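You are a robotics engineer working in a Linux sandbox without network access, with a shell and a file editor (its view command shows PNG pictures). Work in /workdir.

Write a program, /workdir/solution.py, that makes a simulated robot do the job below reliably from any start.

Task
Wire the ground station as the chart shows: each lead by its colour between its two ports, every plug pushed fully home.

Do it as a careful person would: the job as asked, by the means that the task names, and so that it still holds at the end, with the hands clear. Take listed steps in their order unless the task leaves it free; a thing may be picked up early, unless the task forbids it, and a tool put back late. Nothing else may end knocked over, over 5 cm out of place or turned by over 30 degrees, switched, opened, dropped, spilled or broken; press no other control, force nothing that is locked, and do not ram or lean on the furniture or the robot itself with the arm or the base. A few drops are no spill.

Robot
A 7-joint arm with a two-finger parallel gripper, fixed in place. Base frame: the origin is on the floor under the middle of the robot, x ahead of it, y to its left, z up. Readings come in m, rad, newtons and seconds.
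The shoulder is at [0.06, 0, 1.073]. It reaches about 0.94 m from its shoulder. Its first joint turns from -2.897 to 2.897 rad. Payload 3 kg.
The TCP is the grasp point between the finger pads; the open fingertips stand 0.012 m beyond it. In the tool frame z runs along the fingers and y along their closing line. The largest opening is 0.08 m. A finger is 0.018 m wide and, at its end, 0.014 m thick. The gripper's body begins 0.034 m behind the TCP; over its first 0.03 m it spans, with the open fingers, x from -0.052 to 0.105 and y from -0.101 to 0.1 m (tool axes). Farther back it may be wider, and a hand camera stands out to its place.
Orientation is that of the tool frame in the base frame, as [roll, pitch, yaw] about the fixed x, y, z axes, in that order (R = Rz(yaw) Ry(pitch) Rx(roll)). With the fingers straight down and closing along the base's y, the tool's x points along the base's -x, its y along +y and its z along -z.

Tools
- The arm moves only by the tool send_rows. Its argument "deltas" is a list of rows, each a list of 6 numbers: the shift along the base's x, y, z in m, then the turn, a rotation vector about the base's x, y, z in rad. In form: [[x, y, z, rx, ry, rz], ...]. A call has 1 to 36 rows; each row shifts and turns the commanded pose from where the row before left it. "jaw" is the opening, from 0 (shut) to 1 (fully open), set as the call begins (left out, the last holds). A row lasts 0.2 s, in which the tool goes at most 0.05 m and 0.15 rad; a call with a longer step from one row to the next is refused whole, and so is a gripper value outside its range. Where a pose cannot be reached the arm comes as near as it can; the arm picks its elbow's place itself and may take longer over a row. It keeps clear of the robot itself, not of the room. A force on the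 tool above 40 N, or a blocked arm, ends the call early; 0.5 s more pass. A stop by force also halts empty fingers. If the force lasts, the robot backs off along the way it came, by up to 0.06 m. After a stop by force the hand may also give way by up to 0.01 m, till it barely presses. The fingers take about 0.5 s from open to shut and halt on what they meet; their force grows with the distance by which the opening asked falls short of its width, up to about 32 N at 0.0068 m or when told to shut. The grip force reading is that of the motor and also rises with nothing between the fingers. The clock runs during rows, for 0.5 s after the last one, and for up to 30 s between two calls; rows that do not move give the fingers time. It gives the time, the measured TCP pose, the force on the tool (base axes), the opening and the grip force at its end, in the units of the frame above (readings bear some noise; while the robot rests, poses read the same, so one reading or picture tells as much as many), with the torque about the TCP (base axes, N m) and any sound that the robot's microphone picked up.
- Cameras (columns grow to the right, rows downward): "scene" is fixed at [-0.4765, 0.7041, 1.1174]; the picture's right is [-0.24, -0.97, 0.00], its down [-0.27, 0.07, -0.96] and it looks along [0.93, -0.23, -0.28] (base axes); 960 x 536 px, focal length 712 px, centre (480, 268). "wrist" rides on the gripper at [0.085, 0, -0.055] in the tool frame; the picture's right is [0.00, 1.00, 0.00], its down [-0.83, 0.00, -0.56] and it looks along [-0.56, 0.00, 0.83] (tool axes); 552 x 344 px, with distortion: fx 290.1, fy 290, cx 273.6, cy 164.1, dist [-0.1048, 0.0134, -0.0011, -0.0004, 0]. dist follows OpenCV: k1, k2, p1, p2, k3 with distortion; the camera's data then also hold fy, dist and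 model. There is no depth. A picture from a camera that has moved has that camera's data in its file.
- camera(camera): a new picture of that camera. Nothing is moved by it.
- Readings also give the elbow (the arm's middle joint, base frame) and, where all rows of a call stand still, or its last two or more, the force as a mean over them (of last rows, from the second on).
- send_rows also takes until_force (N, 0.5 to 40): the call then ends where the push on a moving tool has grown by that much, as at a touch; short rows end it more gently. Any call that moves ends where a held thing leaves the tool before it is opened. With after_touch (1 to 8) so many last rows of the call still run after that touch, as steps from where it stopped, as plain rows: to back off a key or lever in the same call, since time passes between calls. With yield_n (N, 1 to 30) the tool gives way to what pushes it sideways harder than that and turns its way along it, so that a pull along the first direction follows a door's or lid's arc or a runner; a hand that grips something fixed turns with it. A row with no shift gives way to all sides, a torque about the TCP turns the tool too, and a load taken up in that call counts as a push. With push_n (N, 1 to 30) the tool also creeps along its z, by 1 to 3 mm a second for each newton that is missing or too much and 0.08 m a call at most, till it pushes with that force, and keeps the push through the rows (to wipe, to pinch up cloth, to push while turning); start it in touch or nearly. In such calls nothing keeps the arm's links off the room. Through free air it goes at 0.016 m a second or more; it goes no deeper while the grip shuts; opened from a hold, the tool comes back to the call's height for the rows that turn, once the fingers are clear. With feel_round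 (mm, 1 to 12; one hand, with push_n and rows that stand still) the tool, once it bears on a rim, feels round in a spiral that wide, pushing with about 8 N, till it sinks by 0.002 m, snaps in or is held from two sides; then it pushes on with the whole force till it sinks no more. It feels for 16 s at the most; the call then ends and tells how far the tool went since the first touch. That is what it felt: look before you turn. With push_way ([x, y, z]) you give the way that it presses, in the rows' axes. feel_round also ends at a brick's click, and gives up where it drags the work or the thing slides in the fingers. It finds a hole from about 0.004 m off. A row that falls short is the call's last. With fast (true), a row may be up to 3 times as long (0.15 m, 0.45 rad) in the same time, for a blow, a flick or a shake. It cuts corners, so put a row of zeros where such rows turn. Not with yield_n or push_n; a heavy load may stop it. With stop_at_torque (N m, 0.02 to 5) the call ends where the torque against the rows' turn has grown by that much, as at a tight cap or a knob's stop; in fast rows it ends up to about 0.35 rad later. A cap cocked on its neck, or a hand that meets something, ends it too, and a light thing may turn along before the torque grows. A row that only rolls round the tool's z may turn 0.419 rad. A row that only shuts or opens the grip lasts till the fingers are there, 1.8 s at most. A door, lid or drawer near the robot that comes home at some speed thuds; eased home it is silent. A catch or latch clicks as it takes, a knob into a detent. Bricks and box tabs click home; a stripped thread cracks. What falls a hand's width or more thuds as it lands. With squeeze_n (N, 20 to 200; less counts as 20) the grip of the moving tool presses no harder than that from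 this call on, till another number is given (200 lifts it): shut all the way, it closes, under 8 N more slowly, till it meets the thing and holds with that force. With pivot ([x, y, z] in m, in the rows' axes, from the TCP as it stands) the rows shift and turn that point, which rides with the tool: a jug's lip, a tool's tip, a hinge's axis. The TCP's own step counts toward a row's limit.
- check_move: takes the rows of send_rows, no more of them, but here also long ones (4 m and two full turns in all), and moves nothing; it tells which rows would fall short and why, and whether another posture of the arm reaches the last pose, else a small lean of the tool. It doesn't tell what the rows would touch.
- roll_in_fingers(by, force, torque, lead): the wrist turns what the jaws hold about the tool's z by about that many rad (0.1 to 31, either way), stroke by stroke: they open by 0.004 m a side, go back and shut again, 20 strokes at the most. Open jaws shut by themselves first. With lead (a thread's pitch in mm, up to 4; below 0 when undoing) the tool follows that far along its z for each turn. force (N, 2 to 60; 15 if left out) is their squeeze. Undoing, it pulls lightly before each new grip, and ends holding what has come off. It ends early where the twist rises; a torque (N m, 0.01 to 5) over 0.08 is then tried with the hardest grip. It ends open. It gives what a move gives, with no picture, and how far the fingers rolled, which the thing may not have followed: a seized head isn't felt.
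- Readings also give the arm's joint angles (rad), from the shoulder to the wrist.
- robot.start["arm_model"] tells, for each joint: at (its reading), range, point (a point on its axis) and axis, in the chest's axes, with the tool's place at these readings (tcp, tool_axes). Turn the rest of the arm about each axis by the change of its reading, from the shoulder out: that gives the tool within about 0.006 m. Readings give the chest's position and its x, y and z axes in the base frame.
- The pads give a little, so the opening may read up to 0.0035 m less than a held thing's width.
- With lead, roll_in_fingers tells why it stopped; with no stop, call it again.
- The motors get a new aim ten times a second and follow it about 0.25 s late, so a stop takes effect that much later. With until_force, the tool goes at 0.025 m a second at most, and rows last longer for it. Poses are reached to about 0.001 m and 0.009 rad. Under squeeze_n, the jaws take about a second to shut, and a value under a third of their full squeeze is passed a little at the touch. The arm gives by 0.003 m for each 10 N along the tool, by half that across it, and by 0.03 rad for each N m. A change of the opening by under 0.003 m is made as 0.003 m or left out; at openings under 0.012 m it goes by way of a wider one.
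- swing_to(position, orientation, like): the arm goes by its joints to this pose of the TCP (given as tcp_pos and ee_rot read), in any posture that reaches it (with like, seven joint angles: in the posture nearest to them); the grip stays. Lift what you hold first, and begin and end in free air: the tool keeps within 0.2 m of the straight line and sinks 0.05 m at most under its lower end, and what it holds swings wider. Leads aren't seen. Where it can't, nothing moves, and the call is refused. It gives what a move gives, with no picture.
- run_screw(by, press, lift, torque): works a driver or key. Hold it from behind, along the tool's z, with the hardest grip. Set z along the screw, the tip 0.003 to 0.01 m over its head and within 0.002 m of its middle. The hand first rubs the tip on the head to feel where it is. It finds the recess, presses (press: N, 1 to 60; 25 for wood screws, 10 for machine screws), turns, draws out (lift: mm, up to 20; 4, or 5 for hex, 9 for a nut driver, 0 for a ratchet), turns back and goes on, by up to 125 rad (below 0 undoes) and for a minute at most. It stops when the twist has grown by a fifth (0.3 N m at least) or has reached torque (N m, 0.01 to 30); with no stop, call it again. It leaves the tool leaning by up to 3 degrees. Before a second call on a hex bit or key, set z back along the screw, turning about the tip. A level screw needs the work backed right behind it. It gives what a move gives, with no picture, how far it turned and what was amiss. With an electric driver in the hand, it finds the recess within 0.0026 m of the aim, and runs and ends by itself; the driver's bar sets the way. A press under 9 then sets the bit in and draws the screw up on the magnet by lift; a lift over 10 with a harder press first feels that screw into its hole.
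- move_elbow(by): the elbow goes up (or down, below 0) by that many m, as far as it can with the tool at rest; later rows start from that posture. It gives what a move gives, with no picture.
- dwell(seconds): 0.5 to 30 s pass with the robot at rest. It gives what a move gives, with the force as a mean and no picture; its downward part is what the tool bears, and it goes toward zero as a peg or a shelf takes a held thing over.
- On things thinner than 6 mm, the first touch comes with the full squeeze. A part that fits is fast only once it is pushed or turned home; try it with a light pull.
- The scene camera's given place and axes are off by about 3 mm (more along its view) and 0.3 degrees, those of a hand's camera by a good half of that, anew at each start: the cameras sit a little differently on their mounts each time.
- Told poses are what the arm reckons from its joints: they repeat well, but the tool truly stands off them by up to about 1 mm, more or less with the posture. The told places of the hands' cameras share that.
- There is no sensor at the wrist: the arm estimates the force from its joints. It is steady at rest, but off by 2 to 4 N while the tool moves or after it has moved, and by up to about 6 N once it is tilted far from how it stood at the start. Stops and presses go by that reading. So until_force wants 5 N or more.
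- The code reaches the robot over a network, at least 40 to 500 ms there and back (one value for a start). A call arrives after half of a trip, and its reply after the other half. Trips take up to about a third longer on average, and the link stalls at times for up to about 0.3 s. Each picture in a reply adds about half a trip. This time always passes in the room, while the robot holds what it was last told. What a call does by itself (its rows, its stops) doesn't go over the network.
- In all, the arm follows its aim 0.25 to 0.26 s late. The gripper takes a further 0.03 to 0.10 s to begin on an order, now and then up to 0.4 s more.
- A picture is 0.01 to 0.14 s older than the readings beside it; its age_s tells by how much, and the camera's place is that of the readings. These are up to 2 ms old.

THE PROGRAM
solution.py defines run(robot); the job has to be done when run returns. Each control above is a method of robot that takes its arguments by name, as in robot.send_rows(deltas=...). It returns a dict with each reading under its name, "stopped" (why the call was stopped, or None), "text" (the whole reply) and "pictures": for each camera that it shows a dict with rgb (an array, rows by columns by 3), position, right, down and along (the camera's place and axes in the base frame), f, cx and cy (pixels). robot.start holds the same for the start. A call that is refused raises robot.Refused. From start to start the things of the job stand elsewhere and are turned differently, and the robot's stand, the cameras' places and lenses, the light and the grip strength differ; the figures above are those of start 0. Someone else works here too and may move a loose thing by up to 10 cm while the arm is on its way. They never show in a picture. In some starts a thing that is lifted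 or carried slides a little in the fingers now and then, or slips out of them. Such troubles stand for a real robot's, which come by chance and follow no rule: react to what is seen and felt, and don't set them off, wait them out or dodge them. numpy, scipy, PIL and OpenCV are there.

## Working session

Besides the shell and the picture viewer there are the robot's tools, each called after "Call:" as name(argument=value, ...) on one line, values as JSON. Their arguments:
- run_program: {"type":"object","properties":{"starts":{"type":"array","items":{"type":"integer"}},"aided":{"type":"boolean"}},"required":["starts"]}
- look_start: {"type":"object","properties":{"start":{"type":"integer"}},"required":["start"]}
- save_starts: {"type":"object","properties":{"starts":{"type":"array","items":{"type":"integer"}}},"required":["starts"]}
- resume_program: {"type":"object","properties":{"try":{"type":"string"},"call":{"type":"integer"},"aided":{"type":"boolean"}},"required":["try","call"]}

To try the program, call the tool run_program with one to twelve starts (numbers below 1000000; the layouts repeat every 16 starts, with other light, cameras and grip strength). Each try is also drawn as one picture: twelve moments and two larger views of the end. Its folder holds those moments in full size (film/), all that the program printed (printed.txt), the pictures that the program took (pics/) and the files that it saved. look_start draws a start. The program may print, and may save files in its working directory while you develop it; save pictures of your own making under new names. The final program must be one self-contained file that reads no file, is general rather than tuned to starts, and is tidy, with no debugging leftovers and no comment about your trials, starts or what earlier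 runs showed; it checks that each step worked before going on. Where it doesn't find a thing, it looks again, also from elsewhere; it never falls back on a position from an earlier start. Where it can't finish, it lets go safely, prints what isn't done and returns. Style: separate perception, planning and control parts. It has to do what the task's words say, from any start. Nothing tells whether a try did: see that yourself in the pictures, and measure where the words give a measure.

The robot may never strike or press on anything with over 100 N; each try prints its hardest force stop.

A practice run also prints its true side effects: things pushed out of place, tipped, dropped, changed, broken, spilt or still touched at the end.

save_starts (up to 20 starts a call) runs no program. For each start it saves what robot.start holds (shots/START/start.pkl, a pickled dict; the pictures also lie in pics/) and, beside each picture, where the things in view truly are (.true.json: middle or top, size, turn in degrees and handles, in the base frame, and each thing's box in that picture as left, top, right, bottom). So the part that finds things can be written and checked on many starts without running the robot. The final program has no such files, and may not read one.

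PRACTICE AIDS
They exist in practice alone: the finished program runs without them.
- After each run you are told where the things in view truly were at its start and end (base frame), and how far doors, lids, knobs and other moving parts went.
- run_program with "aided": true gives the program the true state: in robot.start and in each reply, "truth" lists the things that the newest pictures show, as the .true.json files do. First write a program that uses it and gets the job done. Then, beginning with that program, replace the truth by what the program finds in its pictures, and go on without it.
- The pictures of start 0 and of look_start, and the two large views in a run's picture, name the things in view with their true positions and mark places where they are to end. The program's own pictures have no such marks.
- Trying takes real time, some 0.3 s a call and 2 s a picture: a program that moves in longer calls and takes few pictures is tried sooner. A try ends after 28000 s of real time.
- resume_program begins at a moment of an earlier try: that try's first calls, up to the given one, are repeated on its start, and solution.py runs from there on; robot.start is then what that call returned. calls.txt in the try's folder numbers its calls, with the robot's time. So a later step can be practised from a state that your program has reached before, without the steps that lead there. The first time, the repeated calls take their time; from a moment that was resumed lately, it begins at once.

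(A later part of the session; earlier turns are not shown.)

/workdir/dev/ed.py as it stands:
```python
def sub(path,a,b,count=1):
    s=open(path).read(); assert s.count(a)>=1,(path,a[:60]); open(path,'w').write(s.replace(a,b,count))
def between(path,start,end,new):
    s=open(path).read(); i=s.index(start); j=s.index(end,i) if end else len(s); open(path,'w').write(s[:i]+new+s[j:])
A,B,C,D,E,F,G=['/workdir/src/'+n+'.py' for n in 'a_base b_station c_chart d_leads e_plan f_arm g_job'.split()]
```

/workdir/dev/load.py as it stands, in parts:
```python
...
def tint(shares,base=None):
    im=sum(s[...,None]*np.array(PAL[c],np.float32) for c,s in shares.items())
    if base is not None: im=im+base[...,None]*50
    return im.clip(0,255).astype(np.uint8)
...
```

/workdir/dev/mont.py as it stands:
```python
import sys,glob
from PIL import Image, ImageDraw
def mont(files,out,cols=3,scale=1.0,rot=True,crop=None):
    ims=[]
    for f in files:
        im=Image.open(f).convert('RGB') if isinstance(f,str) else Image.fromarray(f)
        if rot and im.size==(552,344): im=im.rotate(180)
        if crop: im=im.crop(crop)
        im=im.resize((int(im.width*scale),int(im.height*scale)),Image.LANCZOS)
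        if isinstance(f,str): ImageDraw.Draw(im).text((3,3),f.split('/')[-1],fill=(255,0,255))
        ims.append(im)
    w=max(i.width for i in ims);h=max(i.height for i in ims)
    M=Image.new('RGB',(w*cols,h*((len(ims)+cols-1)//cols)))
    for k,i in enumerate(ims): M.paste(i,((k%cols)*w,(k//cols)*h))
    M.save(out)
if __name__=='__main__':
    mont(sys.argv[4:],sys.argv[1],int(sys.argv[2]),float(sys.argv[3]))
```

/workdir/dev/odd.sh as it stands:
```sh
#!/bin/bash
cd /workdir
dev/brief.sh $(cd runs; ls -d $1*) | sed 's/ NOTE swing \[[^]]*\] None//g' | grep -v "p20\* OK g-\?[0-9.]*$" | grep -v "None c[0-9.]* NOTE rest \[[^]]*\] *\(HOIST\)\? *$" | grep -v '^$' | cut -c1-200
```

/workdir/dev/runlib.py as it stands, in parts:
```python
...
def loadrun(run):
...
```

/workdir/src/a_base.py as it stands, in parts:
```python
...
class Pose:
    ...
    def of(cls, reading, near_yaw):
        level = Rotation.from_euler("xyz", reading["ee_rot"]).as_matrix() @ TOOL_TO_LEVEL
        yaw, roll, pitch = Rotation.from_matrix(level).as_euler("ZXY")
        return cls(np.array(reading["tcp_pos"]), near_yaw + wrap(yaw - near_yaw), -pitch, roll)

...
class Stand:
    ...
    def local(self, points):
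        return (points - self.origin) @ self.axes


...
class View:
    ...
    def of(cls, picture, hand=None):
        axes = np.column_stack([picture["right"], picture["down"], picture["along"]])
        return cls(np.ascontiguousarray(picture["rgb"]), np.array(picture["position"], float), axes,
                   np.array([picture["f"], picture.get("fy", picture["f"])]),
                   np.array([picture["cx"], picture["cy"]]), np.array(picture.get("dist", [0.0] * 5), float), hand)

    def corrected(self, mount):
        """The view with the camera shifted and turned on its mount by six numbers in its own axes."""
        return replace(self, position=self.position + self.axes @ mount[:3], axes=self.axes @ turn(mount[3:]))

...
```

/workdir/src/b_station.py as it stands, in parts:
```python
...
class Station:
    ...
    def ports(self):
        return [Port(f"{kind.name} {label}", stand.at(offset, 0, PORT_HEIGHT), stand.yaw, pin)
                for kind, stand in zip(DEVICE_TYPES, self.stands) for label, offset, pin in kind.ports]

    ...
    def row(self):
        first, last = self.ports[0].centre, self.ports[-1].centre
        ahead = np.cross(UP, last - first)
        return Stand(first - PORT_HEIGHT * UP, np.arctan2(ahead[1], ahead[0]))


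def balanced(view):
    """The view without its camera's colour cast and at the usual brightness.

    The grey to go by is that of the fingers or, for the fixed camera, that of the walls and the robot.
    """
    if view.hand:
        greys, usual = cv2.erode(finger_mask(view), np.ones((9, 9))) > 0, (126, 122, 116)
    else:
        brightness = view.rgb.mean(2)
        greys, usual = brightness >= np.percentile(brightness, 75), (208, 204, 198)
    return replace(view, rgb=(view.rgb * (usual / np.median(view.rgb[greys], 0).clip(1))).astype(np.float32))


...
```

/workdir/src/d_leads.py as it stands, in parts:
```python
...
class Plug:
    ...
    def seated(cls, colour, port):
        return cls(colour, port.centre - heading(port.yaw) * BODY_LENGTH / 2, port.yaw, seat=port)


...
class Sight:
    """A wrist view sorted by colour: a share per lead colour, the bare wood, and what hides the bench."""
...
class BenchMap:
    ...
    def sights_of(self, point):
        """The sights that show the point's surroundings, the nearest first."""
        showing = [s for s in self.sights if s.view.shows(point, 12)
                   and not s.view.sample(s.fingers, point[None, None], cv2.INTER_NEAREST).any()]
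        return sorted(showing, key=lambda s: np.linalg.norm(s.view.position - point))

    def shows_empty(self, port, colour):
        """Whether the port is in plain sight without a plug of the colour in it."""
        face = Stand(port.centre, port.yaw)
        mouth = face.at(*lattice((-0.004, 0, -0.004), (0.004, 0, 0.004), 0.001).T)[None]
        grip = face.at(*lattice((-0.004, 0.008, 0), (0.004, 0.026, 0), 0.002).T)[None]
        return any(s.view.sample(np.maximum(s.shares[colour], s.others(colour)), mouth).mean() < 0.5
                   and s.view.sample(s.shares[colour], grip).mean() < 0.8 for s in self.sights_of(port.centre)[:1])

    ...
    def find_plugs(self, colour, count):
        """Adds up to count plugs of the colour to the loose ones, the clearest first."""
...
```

```bash
cd /workdir; dev/brief.sh 054_start8 054_start1111 | cut -c1-220; dev/odd.sh 054_start1174; dev/odd.sh 054_start1040; grep "== map" runs/054_start8/log.txt | cut -c1-260
```

```text
# 054_start8

m0 9/10 red@5>None c0.0 NOTE rest [-230.  162.]
m1 9/10 red@61>None c0.0 NOTE rest [-171.  152.]
m2 10/10 white@115>None c0.0 NOTE rest [-121.  162.]
m3 9/10 white@173>None c0.9 NOTE rest [-62. 142.]
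m4 9/10 green@263>0 c0.0 p20* OK g0.7
m5 8/9 green@317>2 c0.1 NOTE elbow [ 0.2  0.5 -0.4] p20* OK g-1.7
m6 8/8 yellow@398>1 c0.0 NOTE HOIST [299.  69.] p20* OK g0.8
m7 7/7 yellow@283>6 c0.2 p20* OK g-1.4
m8 6/6 blue@521>3 c2.3 NOTE run-in 0.05 2.2 NOTE elbow [-0.5  0.4  0.5] p20* OK g-2.3
m9 4/5
m10 4/5 NOTE way round blue@182>3 c0.0 NOTE HOIST [319.  68.] POP p20* OK g0.6
m11 5/5 blue@303>5 c0.1 NOTE elbow [-0.7  0.4  0.4] p20 p24* NOTE rock -0.057 OK g-2.2
m12 4/4 white@-119>7 c0.0 NOTE HOIST [536.  68.] NOTE elbow [-0.1 -0.2  0.6] p20 feel p24 NOTE rock -0.06 p30* NOTE rock -0.06 OK g-1.7
m13 3/3 white@521>9 c0.0 p20 p24 NOTE rock 0.033 p30 NOTE rock -0.007 p30 NOTE rock -0.007 FAIL g8.8 REFUSED 0.0122 NOTE rest [572. 112.]
m14 3/3 white@576>9 c0.0 p20 p24 NOTE rock 0.04 p30 NOTE rock -0.015 p30 NOTE rock 0.005 FAIL g7.9 REFUSED 0.0124 NOTE rest [513. 122.]
m15 3/3 white@522>9 c0.0 p20 p24 NOTE rock -0.004 p30* NOTE rock 0.001 OK g-0.2
m16 2/2 red@-170>4 c0.1 p20* OK g-1.1
m17 1/1 red@-72>8 c0.3 p20* OK g0.6
m18 0/0 0:-0.1/93 1:-0.3/91 2:-0.3/90 3:0.6/93 4:-2.1/91 5:-0.9/93 6:-1.0/92 7:-1.3/92 8:0.4/93 9:-0.7/93
# 054_start1111

m0 10/10 red@26>None c0.0 NOTE rest [-230.  162.]
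m1 10/10 red@80>None c0.1 NOTE rest [-171.  142.]
m2 10/10 white@125>None c0.0 NOTE rest [-121.  152.]
m3 10/10 white@179>None c0.2 NOTE elbow [ 1.6  0.5 -0.5] NOTE rest [-62. 132.]
m4 10/10 green@267>0 c0.3 p20* OK g0.2
m5 9/9 green@293>2 c1.9 MISS
m6 9/9
m7 9/9 NOTE way round green@0>0 c0.0 NOTE HOIST [150. 109.] POP NOTE elbow [ 1.2 -0.3 -0.1] p20 p24* NOTE rock -0.06 OK g-0.7
m8 9/9 green@145>2 c0.1 p20* OK g-0.8
m9 8/8 yellow@426>1 c0.0 NOTE HOIST [348. 108.] NOTE elbow [1.  0.6 0.3] p20* OK g0.1
m10 7/7 yellow@382>6 c1.7 NOTE run-in 0.035 1.5 p20* OK g-4.0
m11 6/6 blue@560>3 c0.4 NOTE elbow [0.8 0.4 0.3] p20* OK g-1.3
m12 5/5 blue@454>5 c1.9 MISS
m13 5/5
m14 5/5 NOTE way round blue@182>3 c0.0 NOTE HOIST [388. 108.] POP p20* OK g-0.1
m15 5/5 blue@372>5 c0.2 p20* OK g-2.2
m16 4/4 white@-120>9 c0.0 NOTE HOIST [390. 108.] p20 p24* NOTE rock -0.042 OK g-0.9
m17 3/3 white@396>7 c0.5 NOTE elbow [ 1.   0.4 -0.3] p20* OK g0.3
m18 2/2 red@-228>8 c0.0 NOTE HOIST [330. 108.] NOTE elbow [ 1.4 -0.4 -0.5] NOTE elbow [ 1.1 -0.4 -0.5] p20* OK g-0.2
m19 1/1 red@341>4 c0.5 NOTE elbow [ 1.3  0.4 -0.3] p20* OK g-0.1
m20 0/0 0:0.4/93 1:-0.2/92 2:-0.3/91 3:-0.0/94 4:-1.8/94 5:-1.2/94 6:-1.1/89 7:-0.7/92 8:0.1/92 9:-0.5/91
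# 054_start1174
m14 0/0 0:0.2/93 1:-0.0/90 2:-0.4/91 3:-0.0/94 4:-2.1/94 5:-0.8/94 6:-1.0/86 7:-1.0/94 8:-0.5/93 9:-1.0/92
# 054_start1040
m14 0/0 0:0.2/90 1:-0.3/92 2:-0.5/90 3:-0.4/93 4:-2.0/94 5:-1.4/94 6:-1.5/89 7:0.2/94 8:-1.0/92 9:-1.2/93
== map 0 10 r(6,128 y-19 m81) r(63,148 y-19 m77) g(323,127 y-7 m93) g(263,120 y-6 m93) b(527,132 y-24 m77) y(398,144 y7 m91) y(450,138 y13 m88) w(116,55 y7 m89) w(176,49 y6 m84)
== map 1 10 r(-229,159 y38 m95) r(61,148 y-50 m76) g(323,127 y-6 m92) g(263,121 y-6 m90) b(527,132 y-24 m80) y(398,144 y7 m89) y(450,138 y12 m88) w(116,55 y6 m90) w(177,48 y6 m79)
== map 2 10 r(-226,162 y27 m95) r(-170,152 y18 m94) g(323,127 y-6 m93) g(264,120 y-6 m92) b(527,132 y-25 m88) b(578,163 y-27 m67) y(398,144 y6 m92) y(450,138 y12 m90) w(116,55 y6 m89) w(177,49 y6 m88)
== map 3 10 r(-227,161 y27 m94) r(-171,151 y18 m93) g(323,127 y-7 m93) g(264,120 y-6 m92) b(526,133 y-25 z10 p2 m85) y(398,144 y7 m84) y(450,138 y12 m79) w(-122,155 y53 m93) w(173,52 y-41 m84)
== map 4 10 r(-227,161 y27 m94) r(-171,152 y18 m93) g(323,127 y-6 m92) g(263,120 y-6 m89) b(527,132 y-24 m86) y(398,144 y6 m91) y(450,138 y12 m89) w(-66,132 y34 m93) w(-120,157 y38 m92)
== map 5 9 r(-227,161 y27 m93) r(-171,151 y18 m92) g(317,124 y-71 m91) b(527,132 y-25 m79) y(398,144 y6 m91) y(450,139 y12 m89) w(-67,132 y34 m92) w(-120,157 y37 m90)
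== map 6 8 r(-227,161 y27 m94) r(-171,151 y19 m93) b(527,132 y-24 m77) b(578,162 y-27 m69) y(398,144 y6 m91) y(451,138 y12 m88) w(-66,132 y34 m92) w(-119,157 y37 m89)
== map 7 7 r(-227,161 y27 m94) r(-170,151 y18 m93) b(521,110 y-77 m82) b(525,131 y-91 m75) y(283,146 y-58 m91) w(-119,157 y37 m92) w(-66,132 y35 m92)
== map 8 6 r(-226,161 y27 m93) r(-170,152 y18 m92) b(521,110 y-77 m79) b(524,131 y-92 m65) w(-66,132 y34 m93) w(-119,157 y37 m92)
== map 9 5 r(-170,151 y18 m92) r(-226,161 y27 m92) w(-119,157 y37 m91) w(-66,132 y35 m91)
== map 10 5 r(-227,161 y27 m89) r(-171,151 y18 m89) w(-119,156 y37 m90) w(-66,132 y35 m89)
== map 11 5 r(-226,162 y27 m93) r(-170,151 y18 m92) b(304,148 y-45 m84) w(-66,132 y34 m93) w(-119,157 y37 m92)
== map 12 4 r(-226,161 y27 m93) r(-170,151 y19 m93) w(-119,157 y37 m92) w(-66,132 y34 m91)
== map 13 3 r(-227,161 y27 m92) r(-170,152 y18 m92) w(521,137 y-29 m88)
== map 14 3 r(-227,161 y27 m93) r(-171,151 y18 m93) w(577,104 y-29 m88)
== map 15 3 r(-227,161 y27 m94) r(-170,151 y18 m93) w(522,112 y-14 m90)
== map 16 2 r(-227,161 y27 m94) r(-171,151 y18 m93)
== map 17 1 r(-73,181 y78 m81)
== map 18 0 
```

View /workdir/runs/054_start8/maps.png

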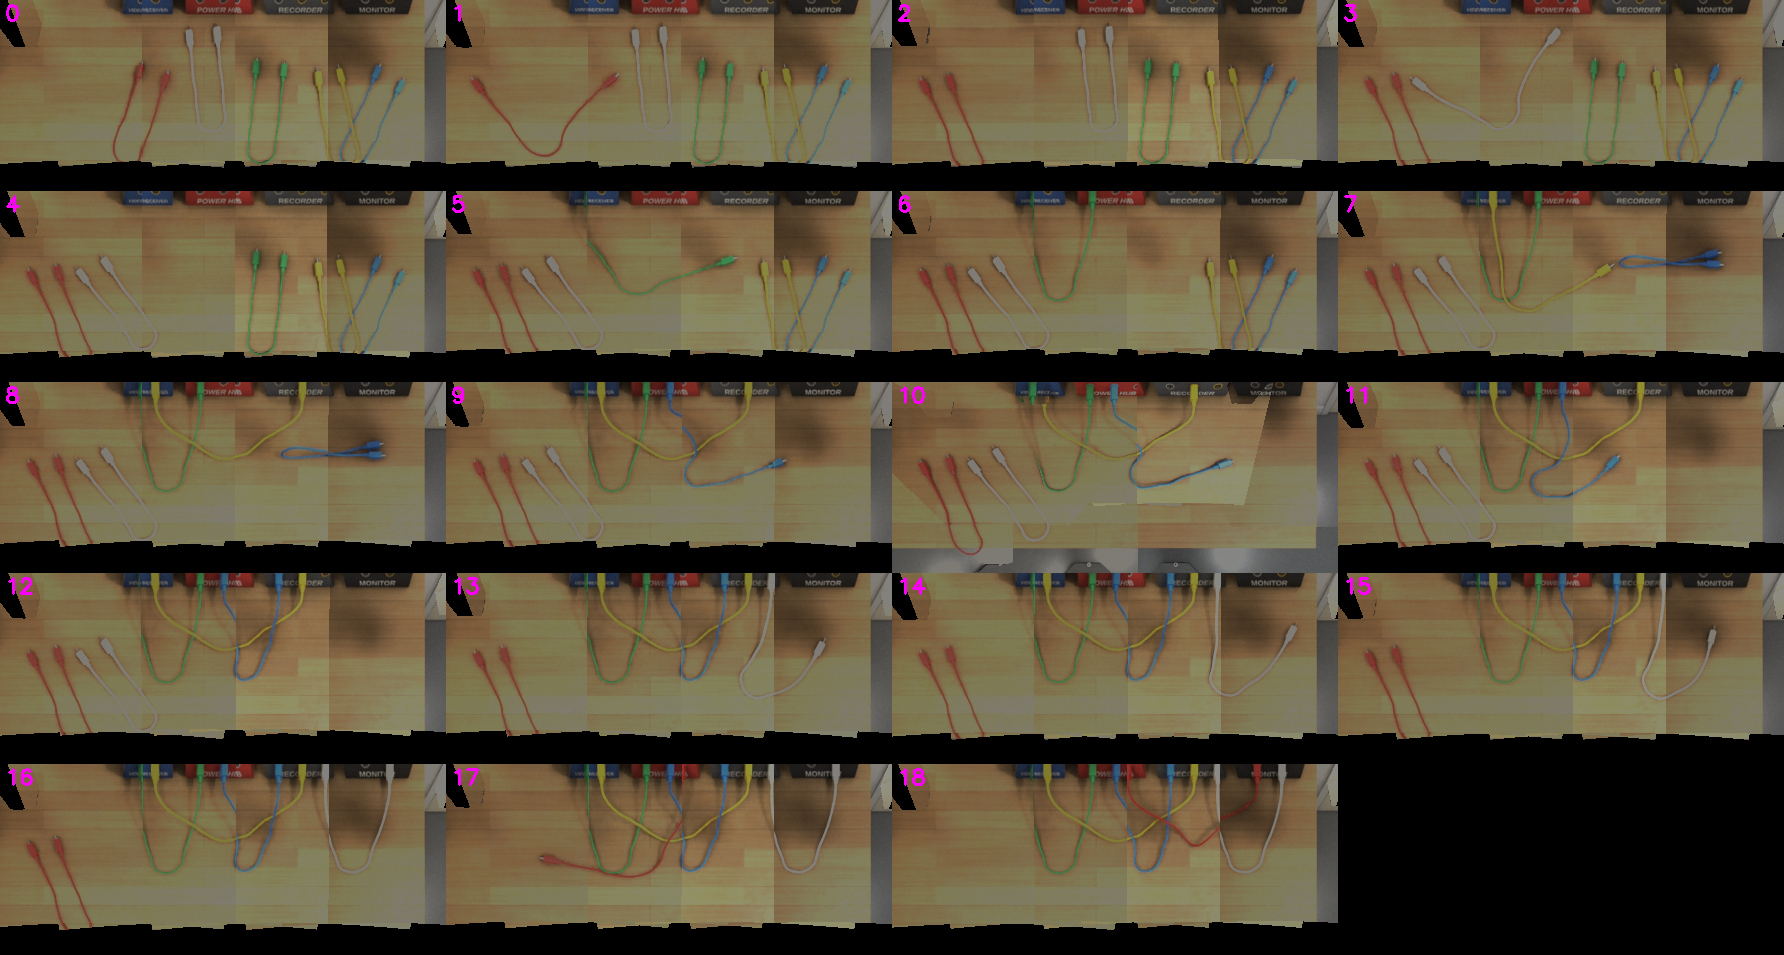

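```bash
cd /workdir; cat dev/runlib.py; awk '/== map 13 /,/== map 16 /' runs/054_start8/log.txt | grep -v "^  pic" | grep -E "closer|grasp|hold|  at|rock|done|== map" | cut -c1-150; echo; awk '/== map 5 /,/== map 6 /' runs/054_start1111/log.txt | cut -c1-170 | tail -24;  awk '/== map 12 /,/== map 13 /' runs/054_start1111/log.txt | cut -c1-170 | head -14
```

```text
from load import *
from PIL import Image
def loadrun(run):
    d=pickle.load(open(f'/workdir/runs/{run}/state.pkl','rb'))
    files=sorted(glob.glob(f'/workdir/runs/{run}/pics/*_wrist.png'),key=lambda f:int(os.path.basename(f).split('_')[0]))[1:]
    st=Station([Stand(*s) for s in d['stands']])
    def view(k):
        p=dict(d['pics'][k]); p['rgb']=np.array(Image.open(files[k]).convert('RGB'))
        return View.of(p,(Pose(*p['hand'][0]),p['hand'][1])).corrected(d['mount'])
    return st,view,d
== map 13 3 r(-227,161 y27 m92) r(-170,152 y18 m92) w(521,137 y-29 m88)
 closer (519,139 y-30 z9 p-2 m94) [-1.2  1.9  1.9] 
 grasp 0.0 [-0.53  0.16  0.  ] 0.0155
 hold [ 1.3  0.  -6.6] -12
  at [ 0.2 18.2  0.2] [ 0.8  2.2 -0.6] 0
  at [-0.7 13.7  0.7] [ 3.   2.  -0.2] 0
  at [-0.3  8.9  0.7] [-1.5 19.   2.6] [-16.    0.8   2.5]
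  at [-0.3  8.9  0.7] [-1.5 19.   2.6] [-16.    0.8   2.5]
NOTE rock 0.033
  at [-0.3  9.  -0.1] [-3.5 22.8  5.3] [-23.8   3.3   5.6]
NOTE rock -0.007
  at [-0.3  8.9 -0.1] [-4.4 28.9  6.7] [-29.4   4.7   6.9]
NOTE rock -0.007
  at [-0.3  8.8  0.1] [-4.6 29.4  6.5] [-29.5   4.5   6.5]
  at [-0.4  8.8  0.1] [-0.1 15.9  1.3] 0
 done False  0.0088
== map 14 3 r(-227,161 y27 m93) r(-171,151 y18 m93) w(577,104 y-29 m88)
 closer (574,106 y-29 z9 p-2 m95) [-1.9  2.3  2.3] 
 grasp 0.0 [-0.51  0.16  0.  ] 0.0159
 hold [ 1.   0.  -6.1] -11
  at [-0.3 17.7  0.2] [ 1.2  3.5 -0.5] 0
  at [ 0.8 14.9  0.5] [ 3.   2.5 -1.4] 0
  at [-0.1  8.2  0.8] [-4.1 19.9  5.9] [-15.7   2.    4.1]
  at [-0.1  8.2  0.8] [-4.1 19.9  5.9] [-15.7   2.    4.1]
NOTE rock 0.04
  at [-0.1  8.1 -0.3] [-6.1 25.8  7.9] [-24.2   5.6   6.6]
NOTE rock -0.015
  at [0.  7.9 0.1] [-6.1 29.7  6.8] [-29.8   6.1   6.8]
NOTE rock 0.005
  at [0.  7.8 0.1] [-6.3 32.1  8.4] [-30.8   5.7   8. ]
  at [-0.1  7.9 -0.2] [ 1.6 13.   1.5] 0
 done False  0.0079
== map 15 3 r(-227,161 y27 m94) r(-170,151 y18 m93) w(522,112 y-14 m90)
 closer (521,112 y-14 m93) [-0.2  1.2  0.3] 
 grasp 0.0 [-0.24  0.2   0.  ] 0.015
 hold [ 0.1 -0.  -8. ] -11
  at [ 0.1 17.1  0.3] [ 0.3  2.2 -1.4] 0
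  at [-0.6  8.9 -0.5] [ 2.   0.4 -3.7] 0
  at [-0.6  4.5 -0.1] [-5.  19.7  3.6] [-16.6   4.    1.8]
  at [-0.6  4.5 -0.1] [-5.  19.7  3.6] [-16.6   4.    1.8]
NOTE rock -0.004
  at [-0.2  1.8  0. ] [-4.4 19.   2.1] [-21.9   5.6   4. ]
NOTE rock 0.001
  at [-0.2 -0.3 -0.1] [-6.8 30.   4.7] [-29.9   6.8   4.6]
  at [-0.2 -0.3 -0.1] [-6.8 30.   4.7] [-29.9   6.8   4.6]
  at [-0.4 -0.2 -0.2] [-0.5 14.8  0.3] 0
 done True snap -0.0002
  at [-0.4 -0.2 -0.2] [-0.5 14.8  0.3] 0
== map 16 2 r(-227,161 y27 m94) r(-171,151 y18 m93)

== map 5 9 r(-229,156 y29 m95) r(-172,135 y21 m93) g(293,58 y-58 m93) b(586,93 y-13 m91) b(532,55 y-11 m89) y(377,120 y33 m91) y(426,85 y29 m86) w(-64,127 y21 m89) w(-120
 choices [('green', 293, 2, 0, 1.9)]
 send 11 {'jaw': 0.6} t 316.1 err [0.3 0.4 0.4] 0.008 F [-0.8  0.  -0.6] w 0.0477   q [ 1.2  0.5 -0.3  2.2  0.3  0.2  0.6] 
  pic 39
 closer (293,58 y-58 m95) [-0.2  0.2 -0.3] 
 grasp 2.03 [-0.71  0.28  0.12] 0.0223
 send 3 {'jaw': 0.36} t 318.2 err [-0.1  0.2  0.5] 0.004 F [0.4 1.2 0.5] w 0.0288   q [ 1.3  0.6 -0.3  2.2  0.3  0.1  0.7] 
 send 1 {'until_force': 7} t 320.3 err [-0.2  0.7  0.5] 0.004 F [-0.3  1.4 -0.2] w 0.0288   q [ 1.2  0.7 -0.3  2.2  0.3  0.   0.7] 
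 send 1 {'jaw': 0.0} t 321.6 err [-0.4  1.2  4. ] 0.005 F [-1.4  0.5  8.6] w 0.0   q [ 1.2  0.6 -0.3  2.2  0.3  0.   0.7] 
 send 1 {'jaw': 0.36} t 323.1 err [ 0.2 -0.3 -0.2] 0.005 F [-0.6  0.8  0.3] w 0.0291   q [ 1.2  0.6 -0.3  2.2  0.3  0.   0.7] 
 MISS
 send 4 {'until_force': 14} t 329.2 err [ 0.2 -1.3 -3.8] 0.005 F [ 1.  -0.3 -1.7] w 0.0291   q [ 1.5  0.3 -0.6  2.3  0.1  0.3  0.8] 
 send 10 {'jaw': 1} t 332.0 err [ 0.2 -0.   0.8] 0.006 F [-1.   0.4 -0.3] w 0.0795   q [ 1.   0.2 -0.6  2.2 -0.   1.1 -0.4] 
  pic 40
 send 5 {'jaw': 1} t 334.0 err [-0.5  0.2  0.2] 0.006 F [ 0.   0.1 -0.1] w 0.0795   q [ 1.2  0.  -0.4  2.3  0.   1.1  0. ] 
  pic 41
 send 5 {'jaw': 1} t 336.7 err [ 0.4 -0.8  0.6] 0.003 F [0.1 0.9 0.5] w 0.0795   q [ 1.4  0.2 -0.2  2.1  0.2  1.1  0.3] 
  pic 42
 send 5 {'jaw': 1} t 338.7 err [ 0.1 -0.8  0.6] 0.005 F [ 0.4 -0.2 -0.8] w 0.0795   q [ 1.6  0.5 -0.1  1.7  0.2  1.3  0.6] 
  pic 43
== map 6 9 r(-229,156 y30 m95) r(-172,135 y21 m93) g(292,56 y-53 m92) b(586,93 y-13 m92) b(532,55 y-11 m93) y(378,120 y33 m90) y(426,85 y30 m84) w(-64,127 y21 m88) w(-121
== map 12 5 r(-228,157 y30 m95) r(-171,135 y21 m93) b(454,70 y-67 m88) w(-64,127 y21 m87) w(-120,145 y29 m84)
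 choices [('blue', 454, 5, 0, 1.9)]
 send 12 {'jaw': 0.6} t 713.9 err [-0.   0.5 -1.3] 0.006 F [-0.1  2.4  0.1] w 0.048   q [ 0.6  0.4 -0.1  2.3 -0.   0.2  0.7] 
  pic 75
 closer (454,70 y-67 m93) [ 0.1 -0.1 -0.1] 
 grasp 2.03 [-0.87  0.28  0.12] 0.0223
 send 3 {'jaw': 0.36} t 715.9 err [-0.3  0.6 -0.9] 0.006 F [-0.7  1.4 -0.4] w 0.0291   q [ 0.8  0.5 -0.2  2.3 -0.1  0.1  0.8] 
 send 1 {} t 717.6 err [-0.1  0.9 -0.6] 0.006 F [-1.   1.3 -0.4] w 0.0291   q [ 0.8  0.5 -0.2  2.3 -0.1  0.1  0.8] 
 send 1 {'until_force': 7} t 719.7 err [-0.2  0.8 -0.9] 0.006 F [-0.7  0.4 -1. ] w 0.0291   q [ 0.8  0.6 -0.2  2.2 -0.1  0.   0.8] 
 send 1 {'jaw': 0.0} t 720.8 err [1.  1.7 5.6] 0.004 F [-0.4 -1.8 12. ] w 0.0   q [ 0.8  0.6 -0.2  2.2 -0.1  0.   0.8] 
 send 1 {'jaw': 0.36} t 722.3 err [ 0.  -0.1 -0.5] 0.0 F [-0.3  0.4 -1.1] w 0.0291   q [ 0.8  0.6 -0.2  2.2 -0.1  0.   0.8] 
 MISS
 send 4 {'until_force': 14} t 728.3 err [-1.8 -1.3 -6.6] 0.0 F [-0.2  0.1 -0.9] w 0.0291   q [ 0.8  0.3 -0.2  2.3 -0.1  0.3  0.8] 
 send 11 {'jaw': 1} t 731.2 err [ 1.4 -0.6  0.3] 0.006 F [ 1.1  1.5 -1.3] w 0.0801   q [ 0.5  0.1 -0.1  2.2 -0.1  1.1 -0.3] 
```

```bash
cd /workdir; cat dev/load.py; grep -n -B8 "closer (519" runs/054_start8/log.txt | grep pic; grep -n -B3 "closer (574" runs/054_start8/log.txt | grep pic; grep -B3 "== map 9 " runs/054_start8/log.txt | grep pic;  python3 - <<'E'
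import glob,re,collections
rows=[]
for f in glob.glob('/workdir/runs/0*/log.txt'):
    if int(f.split('/')[3][:3])<15: continue
    L=open(f).read().split('\n')
    for i,l in enumerate(L):
        m=re.match(r' grasp ([\d.]+) \[(.*)\] ([\d.]+)',l)
        if not m: continue
        h=float(m[3]); a=[float(x) for x in m[2].split()]
        cl=L[i-1]
        if h>0.03 or ' z' in cl.split(')')[0]: continue
        w=None
        for k in L[i+1:i+12]:
            if "{'jaw': 0.0}" in k: w=float(re.search(r' w ([-\d.e]+)',k)[1]); break
            if 'MISS' in k: break
        if w is not None: rows.append((round(h*1e3),a[1],a[2],w,f.split('/')[3]))
C=collections.defaultdict(list)
for h,t,r,w,f in rows: C[h].append(w)
for h in sorted(C): print(h,len(C[h]),'empty',sum(w<0.0105 for w in C[h]),'wide',sum(w>0.0142 for w in C[h]))
print([r for r in rows if r[0]>=20])
E
```

```text
import sys,pickle,json,glob,os
sys.path.insert(0,'/workdir/dev')
from mont import mont
def code(*parts):
    g={'__name__':'__main__'}
    exec(compile(''.join(open(f).read() for f in sorted(glob.glob('/workdir/src/*.py'))),'solution','exec'),g); return g
globals().update({k:v for k,v in code().items() if not k.startswith('__')})
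def data(run):
    d=pickle.load(open(f'/workdir/runs/{run}/data.pkl','rb')); m=d['mount']
    for v in d['cal']+d['survey']+[d['chart']]:
        p,R,w=v['hand']; v['hand']=(Pose.of({'tcp_pos':p,'ee_rot':Rotation.from_matrix(R).as_euler('xyz')},0),w)
    return dict(st=Station([Stand(*s) for s in d['stands']]),mount=m,cal=[View(**v).corrected(m) for v in d['cal']],chart=View(**d['chart']).corrected(m),survey=[View(**v).corrected(m) for v in d['survey']])
def outline(rgb,mask,col=(255,0,255)):
    im=rgb.copy(); im[(mask>0)&(cv2.erode(mask.astype(np.uint8),np.ones((3,3)))==0)]=col; return im

import cv2
PAL={'red':(255,0,0),'green':(0,200,0),'blue':(0,80,255),'yellow':(255,230,0),'white':(255,255,255)}
def tint(shares,base=None):
    im=sum(s[...,None]*np.array(PAL[c],np.float32) for c,s in shares.items())
    if base is not None: im=im+base[...,None]*50
    return im.clip(0,255).astype(np.uint8)
def draw_plug(im,view,centre,axes,k=1,col=(255,0,255)):
    for part in (GRIP,CONE):
        cv2.polylines(im,[cv2.convexHull((((view.project(centre+part@axes.T)+0.5)*k-0.5)*8).astype(np.int32))],True,col,1,cv2.LINE_AA,3)
548-  pic 78
550-  pic 79
554-  pic 80
609-  pic 85
  pic 57
  pic 58
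14 1 empty 0 wide 0
15 736 empty 1 wide 17
16 38 empty 2 wide 2
18 31 empty 0 wide 0
19 7 empty 0 wide 0
22 13 empty 2 wide 0
23 1 empty 0 wide 0
[(22, 0.28, -0.12, 0.0118, '040_start240'), (22, 0.28, 0.12, 0.0, '054_start1111'), (22, 0.28, 0.12, 0.0, '054_start1111'), (22, 0.32, -0.12, 0.0115, '040_start249'), (22, 0.2, 0.12, 0.0119, '039_start270'), (22, 0.2, 0.12, 0.0115, '039_start255'), (22, 0.2, 0.12, 0.0115, '027_start207'), (22, 0.2, 0.12, 0.0115, '027_start193'), (22, 0.28, 0.12, 0.0113, '027_start209'), (22, 0.2, 0.12, 0.0116, '015_start129'), (22, 0.28, 0.12, 0.0115, '025_start207'), (22, 0.2, -0.12, 0.0119, '016_start144'), (23, 0.36, -0.12, 0.0141, '023_start182'), (22, 0.2, 0.12, 0.0118, '025_start182')]
```

```bash
cd /workdir/dev; grep -h "^station" ../runs/054*/log.txt; cat > t23.py <<'E'
from runlib import *
st,view,d=loadrun('054_start8')
ims=[]
for k in (57,58,80,85,12,13):
    raw=view(k); s=Sight(balanced(raw),st)
    ims+=[raw.rgb,tint(s.shares,s.wood)]
mont(ims,'/tmp/m.png',4,0.7)
E
python3 t23.py
```

```text
station [ 0.6 -1.6 -2.9  0.4  0.4 -0.7] 0.7411 [4, 4, 4, 6, 4, 4, 6, 5, 5, 4]
station [-1.5  1.6  4.1  1.1  2.6  4.7] 0.7409 [4, 3, 3, 6, 3, 3, 4, 3, 4, 4]
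station [ 0.2  1.2 -0.4 -0.6 -4.2  1.4] 0.7416 [4, 4, 4, 6, 4, 5, 5, 3, 5, 4]
station [ 1.6  0.7 -1.2 -0.7 -1.4 -0.5] 0.7414 [4, 4, 4, 6, 4, 5, 5, 5, 5, 4]
```

View /tmp/m.png

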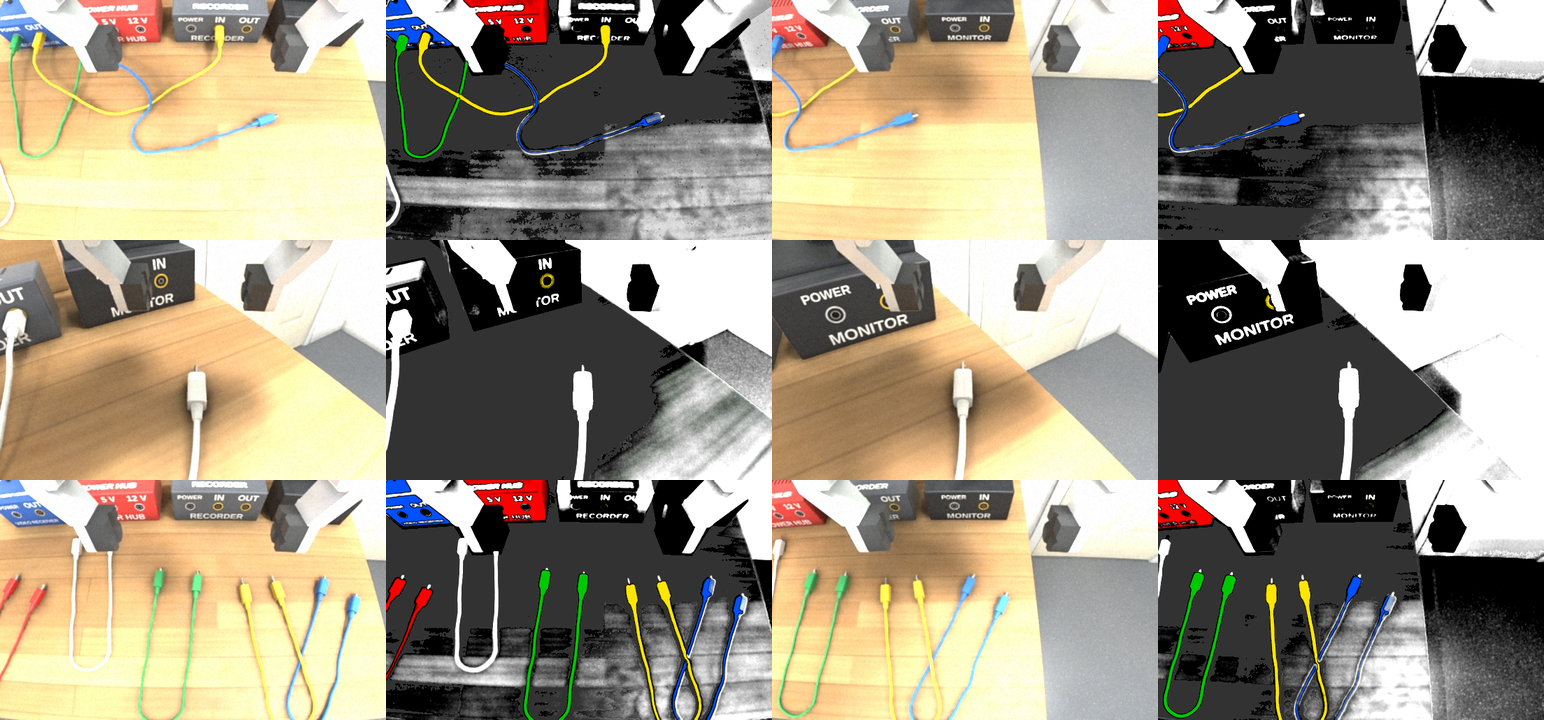

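```bash
cd /workdir/dev; cp -r ../src ../old/src_054; python3 - <<'E'
from ed import *
sub(B,'''    return replace(view, rgb=(view.rgb * (usual / np.median(view.rgb[greys], 0).clip(1))).astype(np.float32))
''','''    rgb = view.rgb * (usual / np.median(view.rgb[greys], 0).clip(1))
    return replace(view, rgb=unclipped(rgb, view.rgb > 240).astype(np.float32))
''')
sub(B,'''def balanced(view):''','''def unclipped(rgb, clipped):
    """Restores the channels that bright light has driven to their limit, which turns wood white and blue cyan."""
    r, g, b = np.split(rgb, 3, axis=2)
    wood = (clipped[..., :1] & (b < 0.84 * g)) * b * (1.8, 1.4, 1.0)
    blue = (clipped[..., 2:] & (r < 0.8 * g)) * r * (1.0, 1.7, 2.8)
    return np.maximum(rgb, clipped * (wood + blue))


def balanced(view):''')
E
python3 t23.py
```

```text
(no output)
```

View /tmp/m.png

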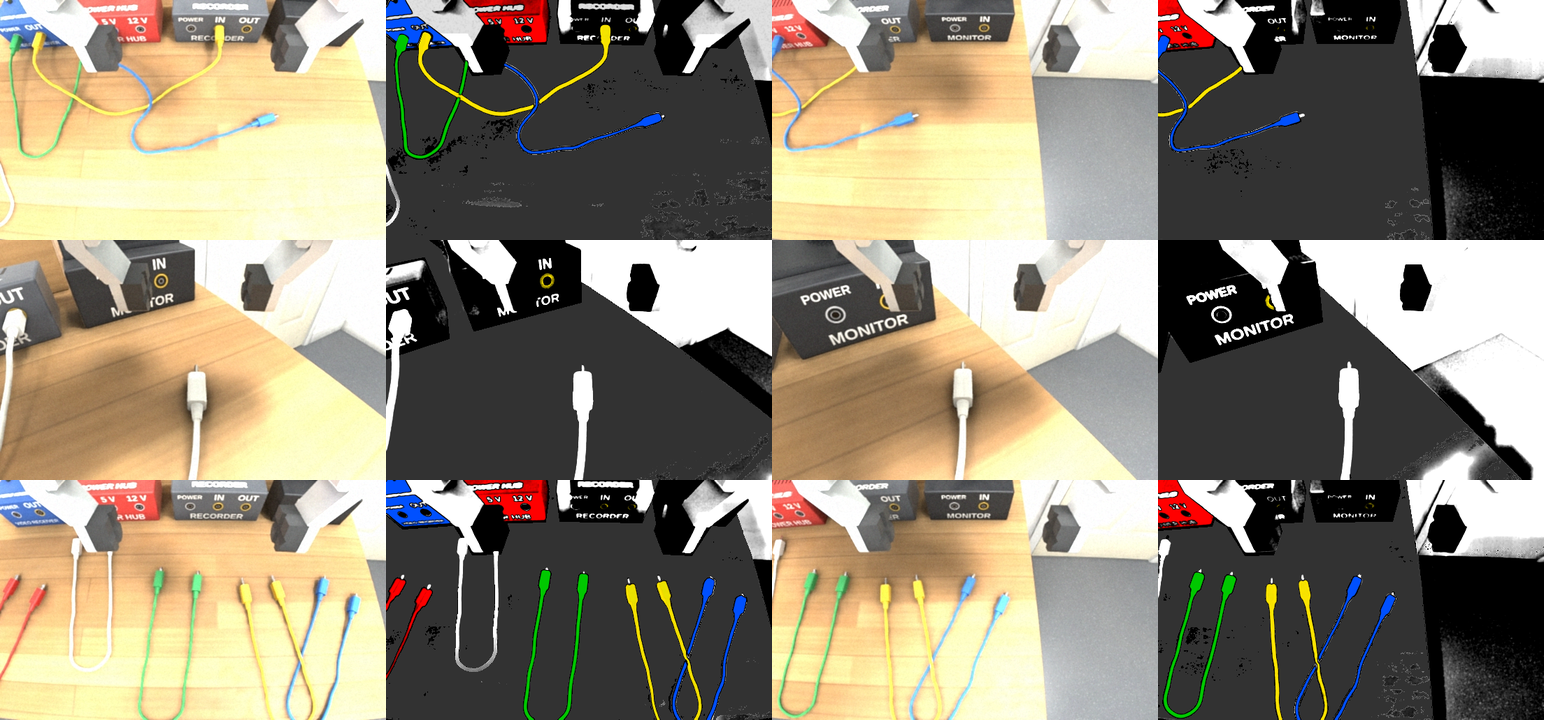

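```bash
cd /workdir/dev; python3 - <<'E'
from ed import *
sub(B,'''    return np.maximum(rgb, clipped * (wood + blue))
''','''    white = clipped.all(2, keepdims=True) * rgb * 1.3
    return np.maximum.reduce([rgb, clipped * wood, clipped * blue, white])
''')
E
cat > t24.py <<'E'
import sys,re,glob,pickle,os,numpy as np
from PIL import Image
def code(d):
    g={'__name__':'__main__'}
    exec(compile(''.join(open(f).read() for f in sorted(glob.glob(d+'/*.py')))+open('/workdir/dev/debug.py').read(),'solution','exec'),g); return g
OLD,NEW=code('/workdir/old/src_041'),code('/workdir/src')
W=['green','yellow','green','blue','red','blue','yellow','white','red','white']
for run in sys.argv[1:]:
    d=pickle.load(open(f'/workdir/runs/{run}/state.pkl','rb'))
    files=sorted(glob.glob(f'/workdir/runs/{run}/pics/*_wrist.png'),key=lambda f:int(os.path.basename(f).split('_')[0]))[1:]
    res=[]
    for g in (OLD,NEW):
        st=g['Station']([g['Stand'](*s) for s in d['stands']])
        def sight(k,seated):
            p=dict(d['pics'][k]); p['rgb']=np.array(Image.open(files[k]).convert('RGB'))
            v=g['View'].of(p,(g['Pose'](*p['hand'][0]),p['hand'][1]))
            if 'balanced' in g: v=g['balanced'](v)
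            return g['Sight'](v.corrected(d['mount']),st,[g['Plug'].seated(W[n],st.ports[n]) for n in seated])
        pics=[];seated=set();port=None;out=[];close=[]
        for l in open(f'/workdir/runs/{run}/log.txt'):
            if l.startswith('  pic'): pics.append(int(l.split()[1]))
            elif l.startswith('chart'): pics=[]
            elif l.startswith(' choices'): ch=eval(l[9:])[0]; port=ch[2]
            elif l.startswith(' done True'): seated.add(port)
            elif l.startswith('== map'):
                M=g['BenchMap']([sight(k,seated) for k in pics],st); pics=[]
                for c in g['COLOURS']: M.find_plugs(c,sum(W[n]==c and n not in seated for n in range(10)))
                out.append((10-len(seated),M.loose,[n for n in seated if M.shows_empty(st.ports[n],W[n])]))
            elif l.startswith(' closer'):
                c=[p for p in M.loose if p.colour==ch[0]]
                if c:
                    p=min(c,key=lambda p:abs(st.row.local(p.centre)[0]*1e3-ch[1])); s=sight(pics[-1],seated)
                    p=g['fit_plug']([s],g['fit_lying_plug']([s]+M.sights_of(p.centre)[:2],p,st.bench_z)); close.append(p)
                else: close.append(None)
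                pics=[]
            elif l.startswith(' MISS') or l.startswith(' grasp'): pics=[]
        res.append((out,close))
        ms=[p.match for o in out for p in o[1]]
        print(run,'new' if g is NEW else 'old','found',len(ms),'of',sum(o[0] for o in out),'match',np.mean(ms).round(3),np.percentile(ms,5).round(2),'empty',sum(len(o[2]) for o in out),'close',np.mean([p.match for p in close if p]).round(3),'raised',[(p.colour,round((p.centre[2]-st.bench_z)*1e3,1)) for p in close if p and p.centre[2]-st.bench_z>0.0073])
    print('   close shifts mm',[round(float(np.linalg.norm(a.centre-b.centre))*1e3,1) if a and b else None for a,b in zip(res[0][1],res[1][1])])
E
nproc; (python3 t24.py 054_start8 053_start1097 039_start251 > /tmp/a.txt 2>&1 &  python3 t24.py 054_start1174 053_start1044 039_start270 > /tmp/b.txt 2>&1; wait); cat /tmp/a.txt /tmp/b.txt
```

```text
2
054_start8 old found 107 of 111 match 0.887 0.78 empty 0 close 0.932 raised [('white', np.float64(9.2)), ('white', np.float64(8.8)), ('white', np.float64(9.1))]
054_start8 new found 111 of 111 match 0.884 0.83 empty 0 close 0.926 raised [('white', np.float64(8.9)), ('white', np.float64(8.5)), ('white', np.float64(8.7))]
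   close shifts mm [0.2, 0.1, 0.0, 0.4, 0.0, 0.1, 0.0, 0.1, 0.3, 0.2, 0.0, 0.5, 0.6, 0.0, 0.2, 0.3]
053_start1097 old found 85 of 85 match 0.913 0.87 empty 0 close 0.935 raised []
053_start1097 new found 85 of 85 match 0.916 0.86 empty 0 close 0.941 raised []
   close shifts mm [0.2, 0.4, 1.0, 0.5, 0.1, 0.3, 0.1, 0.3, 0.2, 0.3, 0.3, 0.1, 0.1]
039_start251 old found 105 of 105 match 0.914 0.87 empty 0 close 0.941 raised [('white', np.float64(8.7))]
039_start251 new found 105 of 105 match 0.915 0.87 empty 0 close 0.941 raised [('white', np.float64(8.7))]
   close shifts mm [0.1, 0.0, 0.0, 0.0, 0.0, 0.0, 0.0, 0.0, 0.1, 0.0, 0.0, 0.0, 0.0, 0.0, 0.0]
054_start1174 old found 95 of 95 match 0.89 0.84 empty 0 close 0.932 raised []
054_start1174 new found 95 of 95 match 0.889 0.84 empty 0 close 0.93 raised []
   close shifts mm [0.1, 0.1, 0.0, 0.0, 0.0, 0.1, 0.0, 0.0, 0.0, 0.0, 0.0, 0.0, 0.0, 0.1]
053_start1044 old found 85 of 85 match 0.916 0.87 empty 0 close 0.939 raised []
053_start1044 new found 85 of 85 match 0.911 0.85 empty 0 close 0.936 raised []
   close shifts mm [0.0, 0.1, 0.0, 0.0, 0.0, 0.1, 0.3, 0.1, 0.1, 0.0, 0.1, 0.0, 0.1]
039_start270 old found 85 of 85 match 0.914 0.85 empty 0 close 0.932 raised []
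039_start270 new found 85 of 85 match 0.914 0.85 empty 0 close 0.931 raised []
   close shifts mm [0.0, 0.0, 0.0, 0.0, 0.0, 0.0, 0.1, 0.1, 0.0, 0.0, 0.0, 0.0, 0.0]
```

```bash
cd /workdir; python3 - <<'E'
import glob,re
for f in sorted(glob.glob('/workdir/runs/0*/log.txt')):
    if int(f.split('/')[3][:3])<15: continue
    L=open(f).read().split('\n'); ch=None
    for i,l in enumerate(L):
        if l.startswith(' choices'): ch=eval(l[9:])[0]
        m=re.match(r' closer \((.*?) z(\d+) p(-?\d+) m(\d+)\)',l)
        if not m or ch[2] is None: continue
        out=[]
        for k in L[i+1:]:
            if k.startswith('== map'): break
            if k.startswith('  at'): out.append(re.sub(r'\s+',' ',k.split(']')[0][5:])+']')
            if k.startswith(' done') or 'MISS' in k: out.append(k.strip()[:10])
        print(f.split('/')[3],ch[0],'z',m[2],'p',m[3],'m',m[4],len(out),' '.join(out[1:3]+out[-1:]))
E
```

```text
015_start141 green z 8 p -4 m 95 10 [-0.3 10.5 -0.5] [-0.3 2.8 -0.5] [-0.5 1.1 -0.3]
015_start141 yellow z 9 p -1 m 95 9 [ 0.1 14.7 0.4] [-0.8 13.8 0.6] [-0.6 0.6 2.5]
017_start164 white z 9 p -4 m 94 11 [-0.2 12. 0.5] [-0.3 5.7 0.7] [-0.4 1.2 -0. ]
023_start170 white z 8 p -2 m 95 10 [ 0.4 11.2 -0.7] [ 0.5 6.3 -0.2] [0.2 0.5 0.2]
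023_start182 yellow z 21 p 23 m 84 9 [ 0.4 12.3 -3. ] [ 1.3 6.5 -6.3] done False
023_start182 white z 9 p -5 m 94 9 [-0. 12.7 0.5] [-0. 12.7 0.5] done False
025_start193 green z 8 p -4 m 94 10 [-0.2 10. -0.9] [-0.1 1.5 -0.6] [-0.1 1.6 -0.6]
025_start193 blue z 9 p 8 m 95 10 [-0.4 8. -2.4] [-0.4 -1.1 -2.4] [-0.5 -1. -2.4]
027_start209 green z 7 p -3 m 95 10 [-0.6 8.3 -0.8] [-0.6 0.6 -0.4] [-0.5 0.6 -0.4]
027_start209 yellow z 8 p -11 m 90 9 [ 0.4 8.7 -0.7] [ 0.5 8.4 -0.7] done False
039_start267 white z 9 p -3 m 92 10 [-0.2 13.3 -0.5] [-0.4 5.5 -1.6] [-0.4 -0.4 -0.8]
040_start242 white z 8 p -3 m 95 10 [-0.2 8.5 -1. ] [-0.3 6.8 -0.7] [-0.3 -2.1 -0.2]
054_start8 white z 9 p -2 m 94 9 [-0.7 13.7 0.7] [-0.3 8.9 0.7] done False
054_start8 white z 9 p -2 m 95 9 [ 0.8 14.9 0.5] [-0.1 8.2 0.8] done False
```

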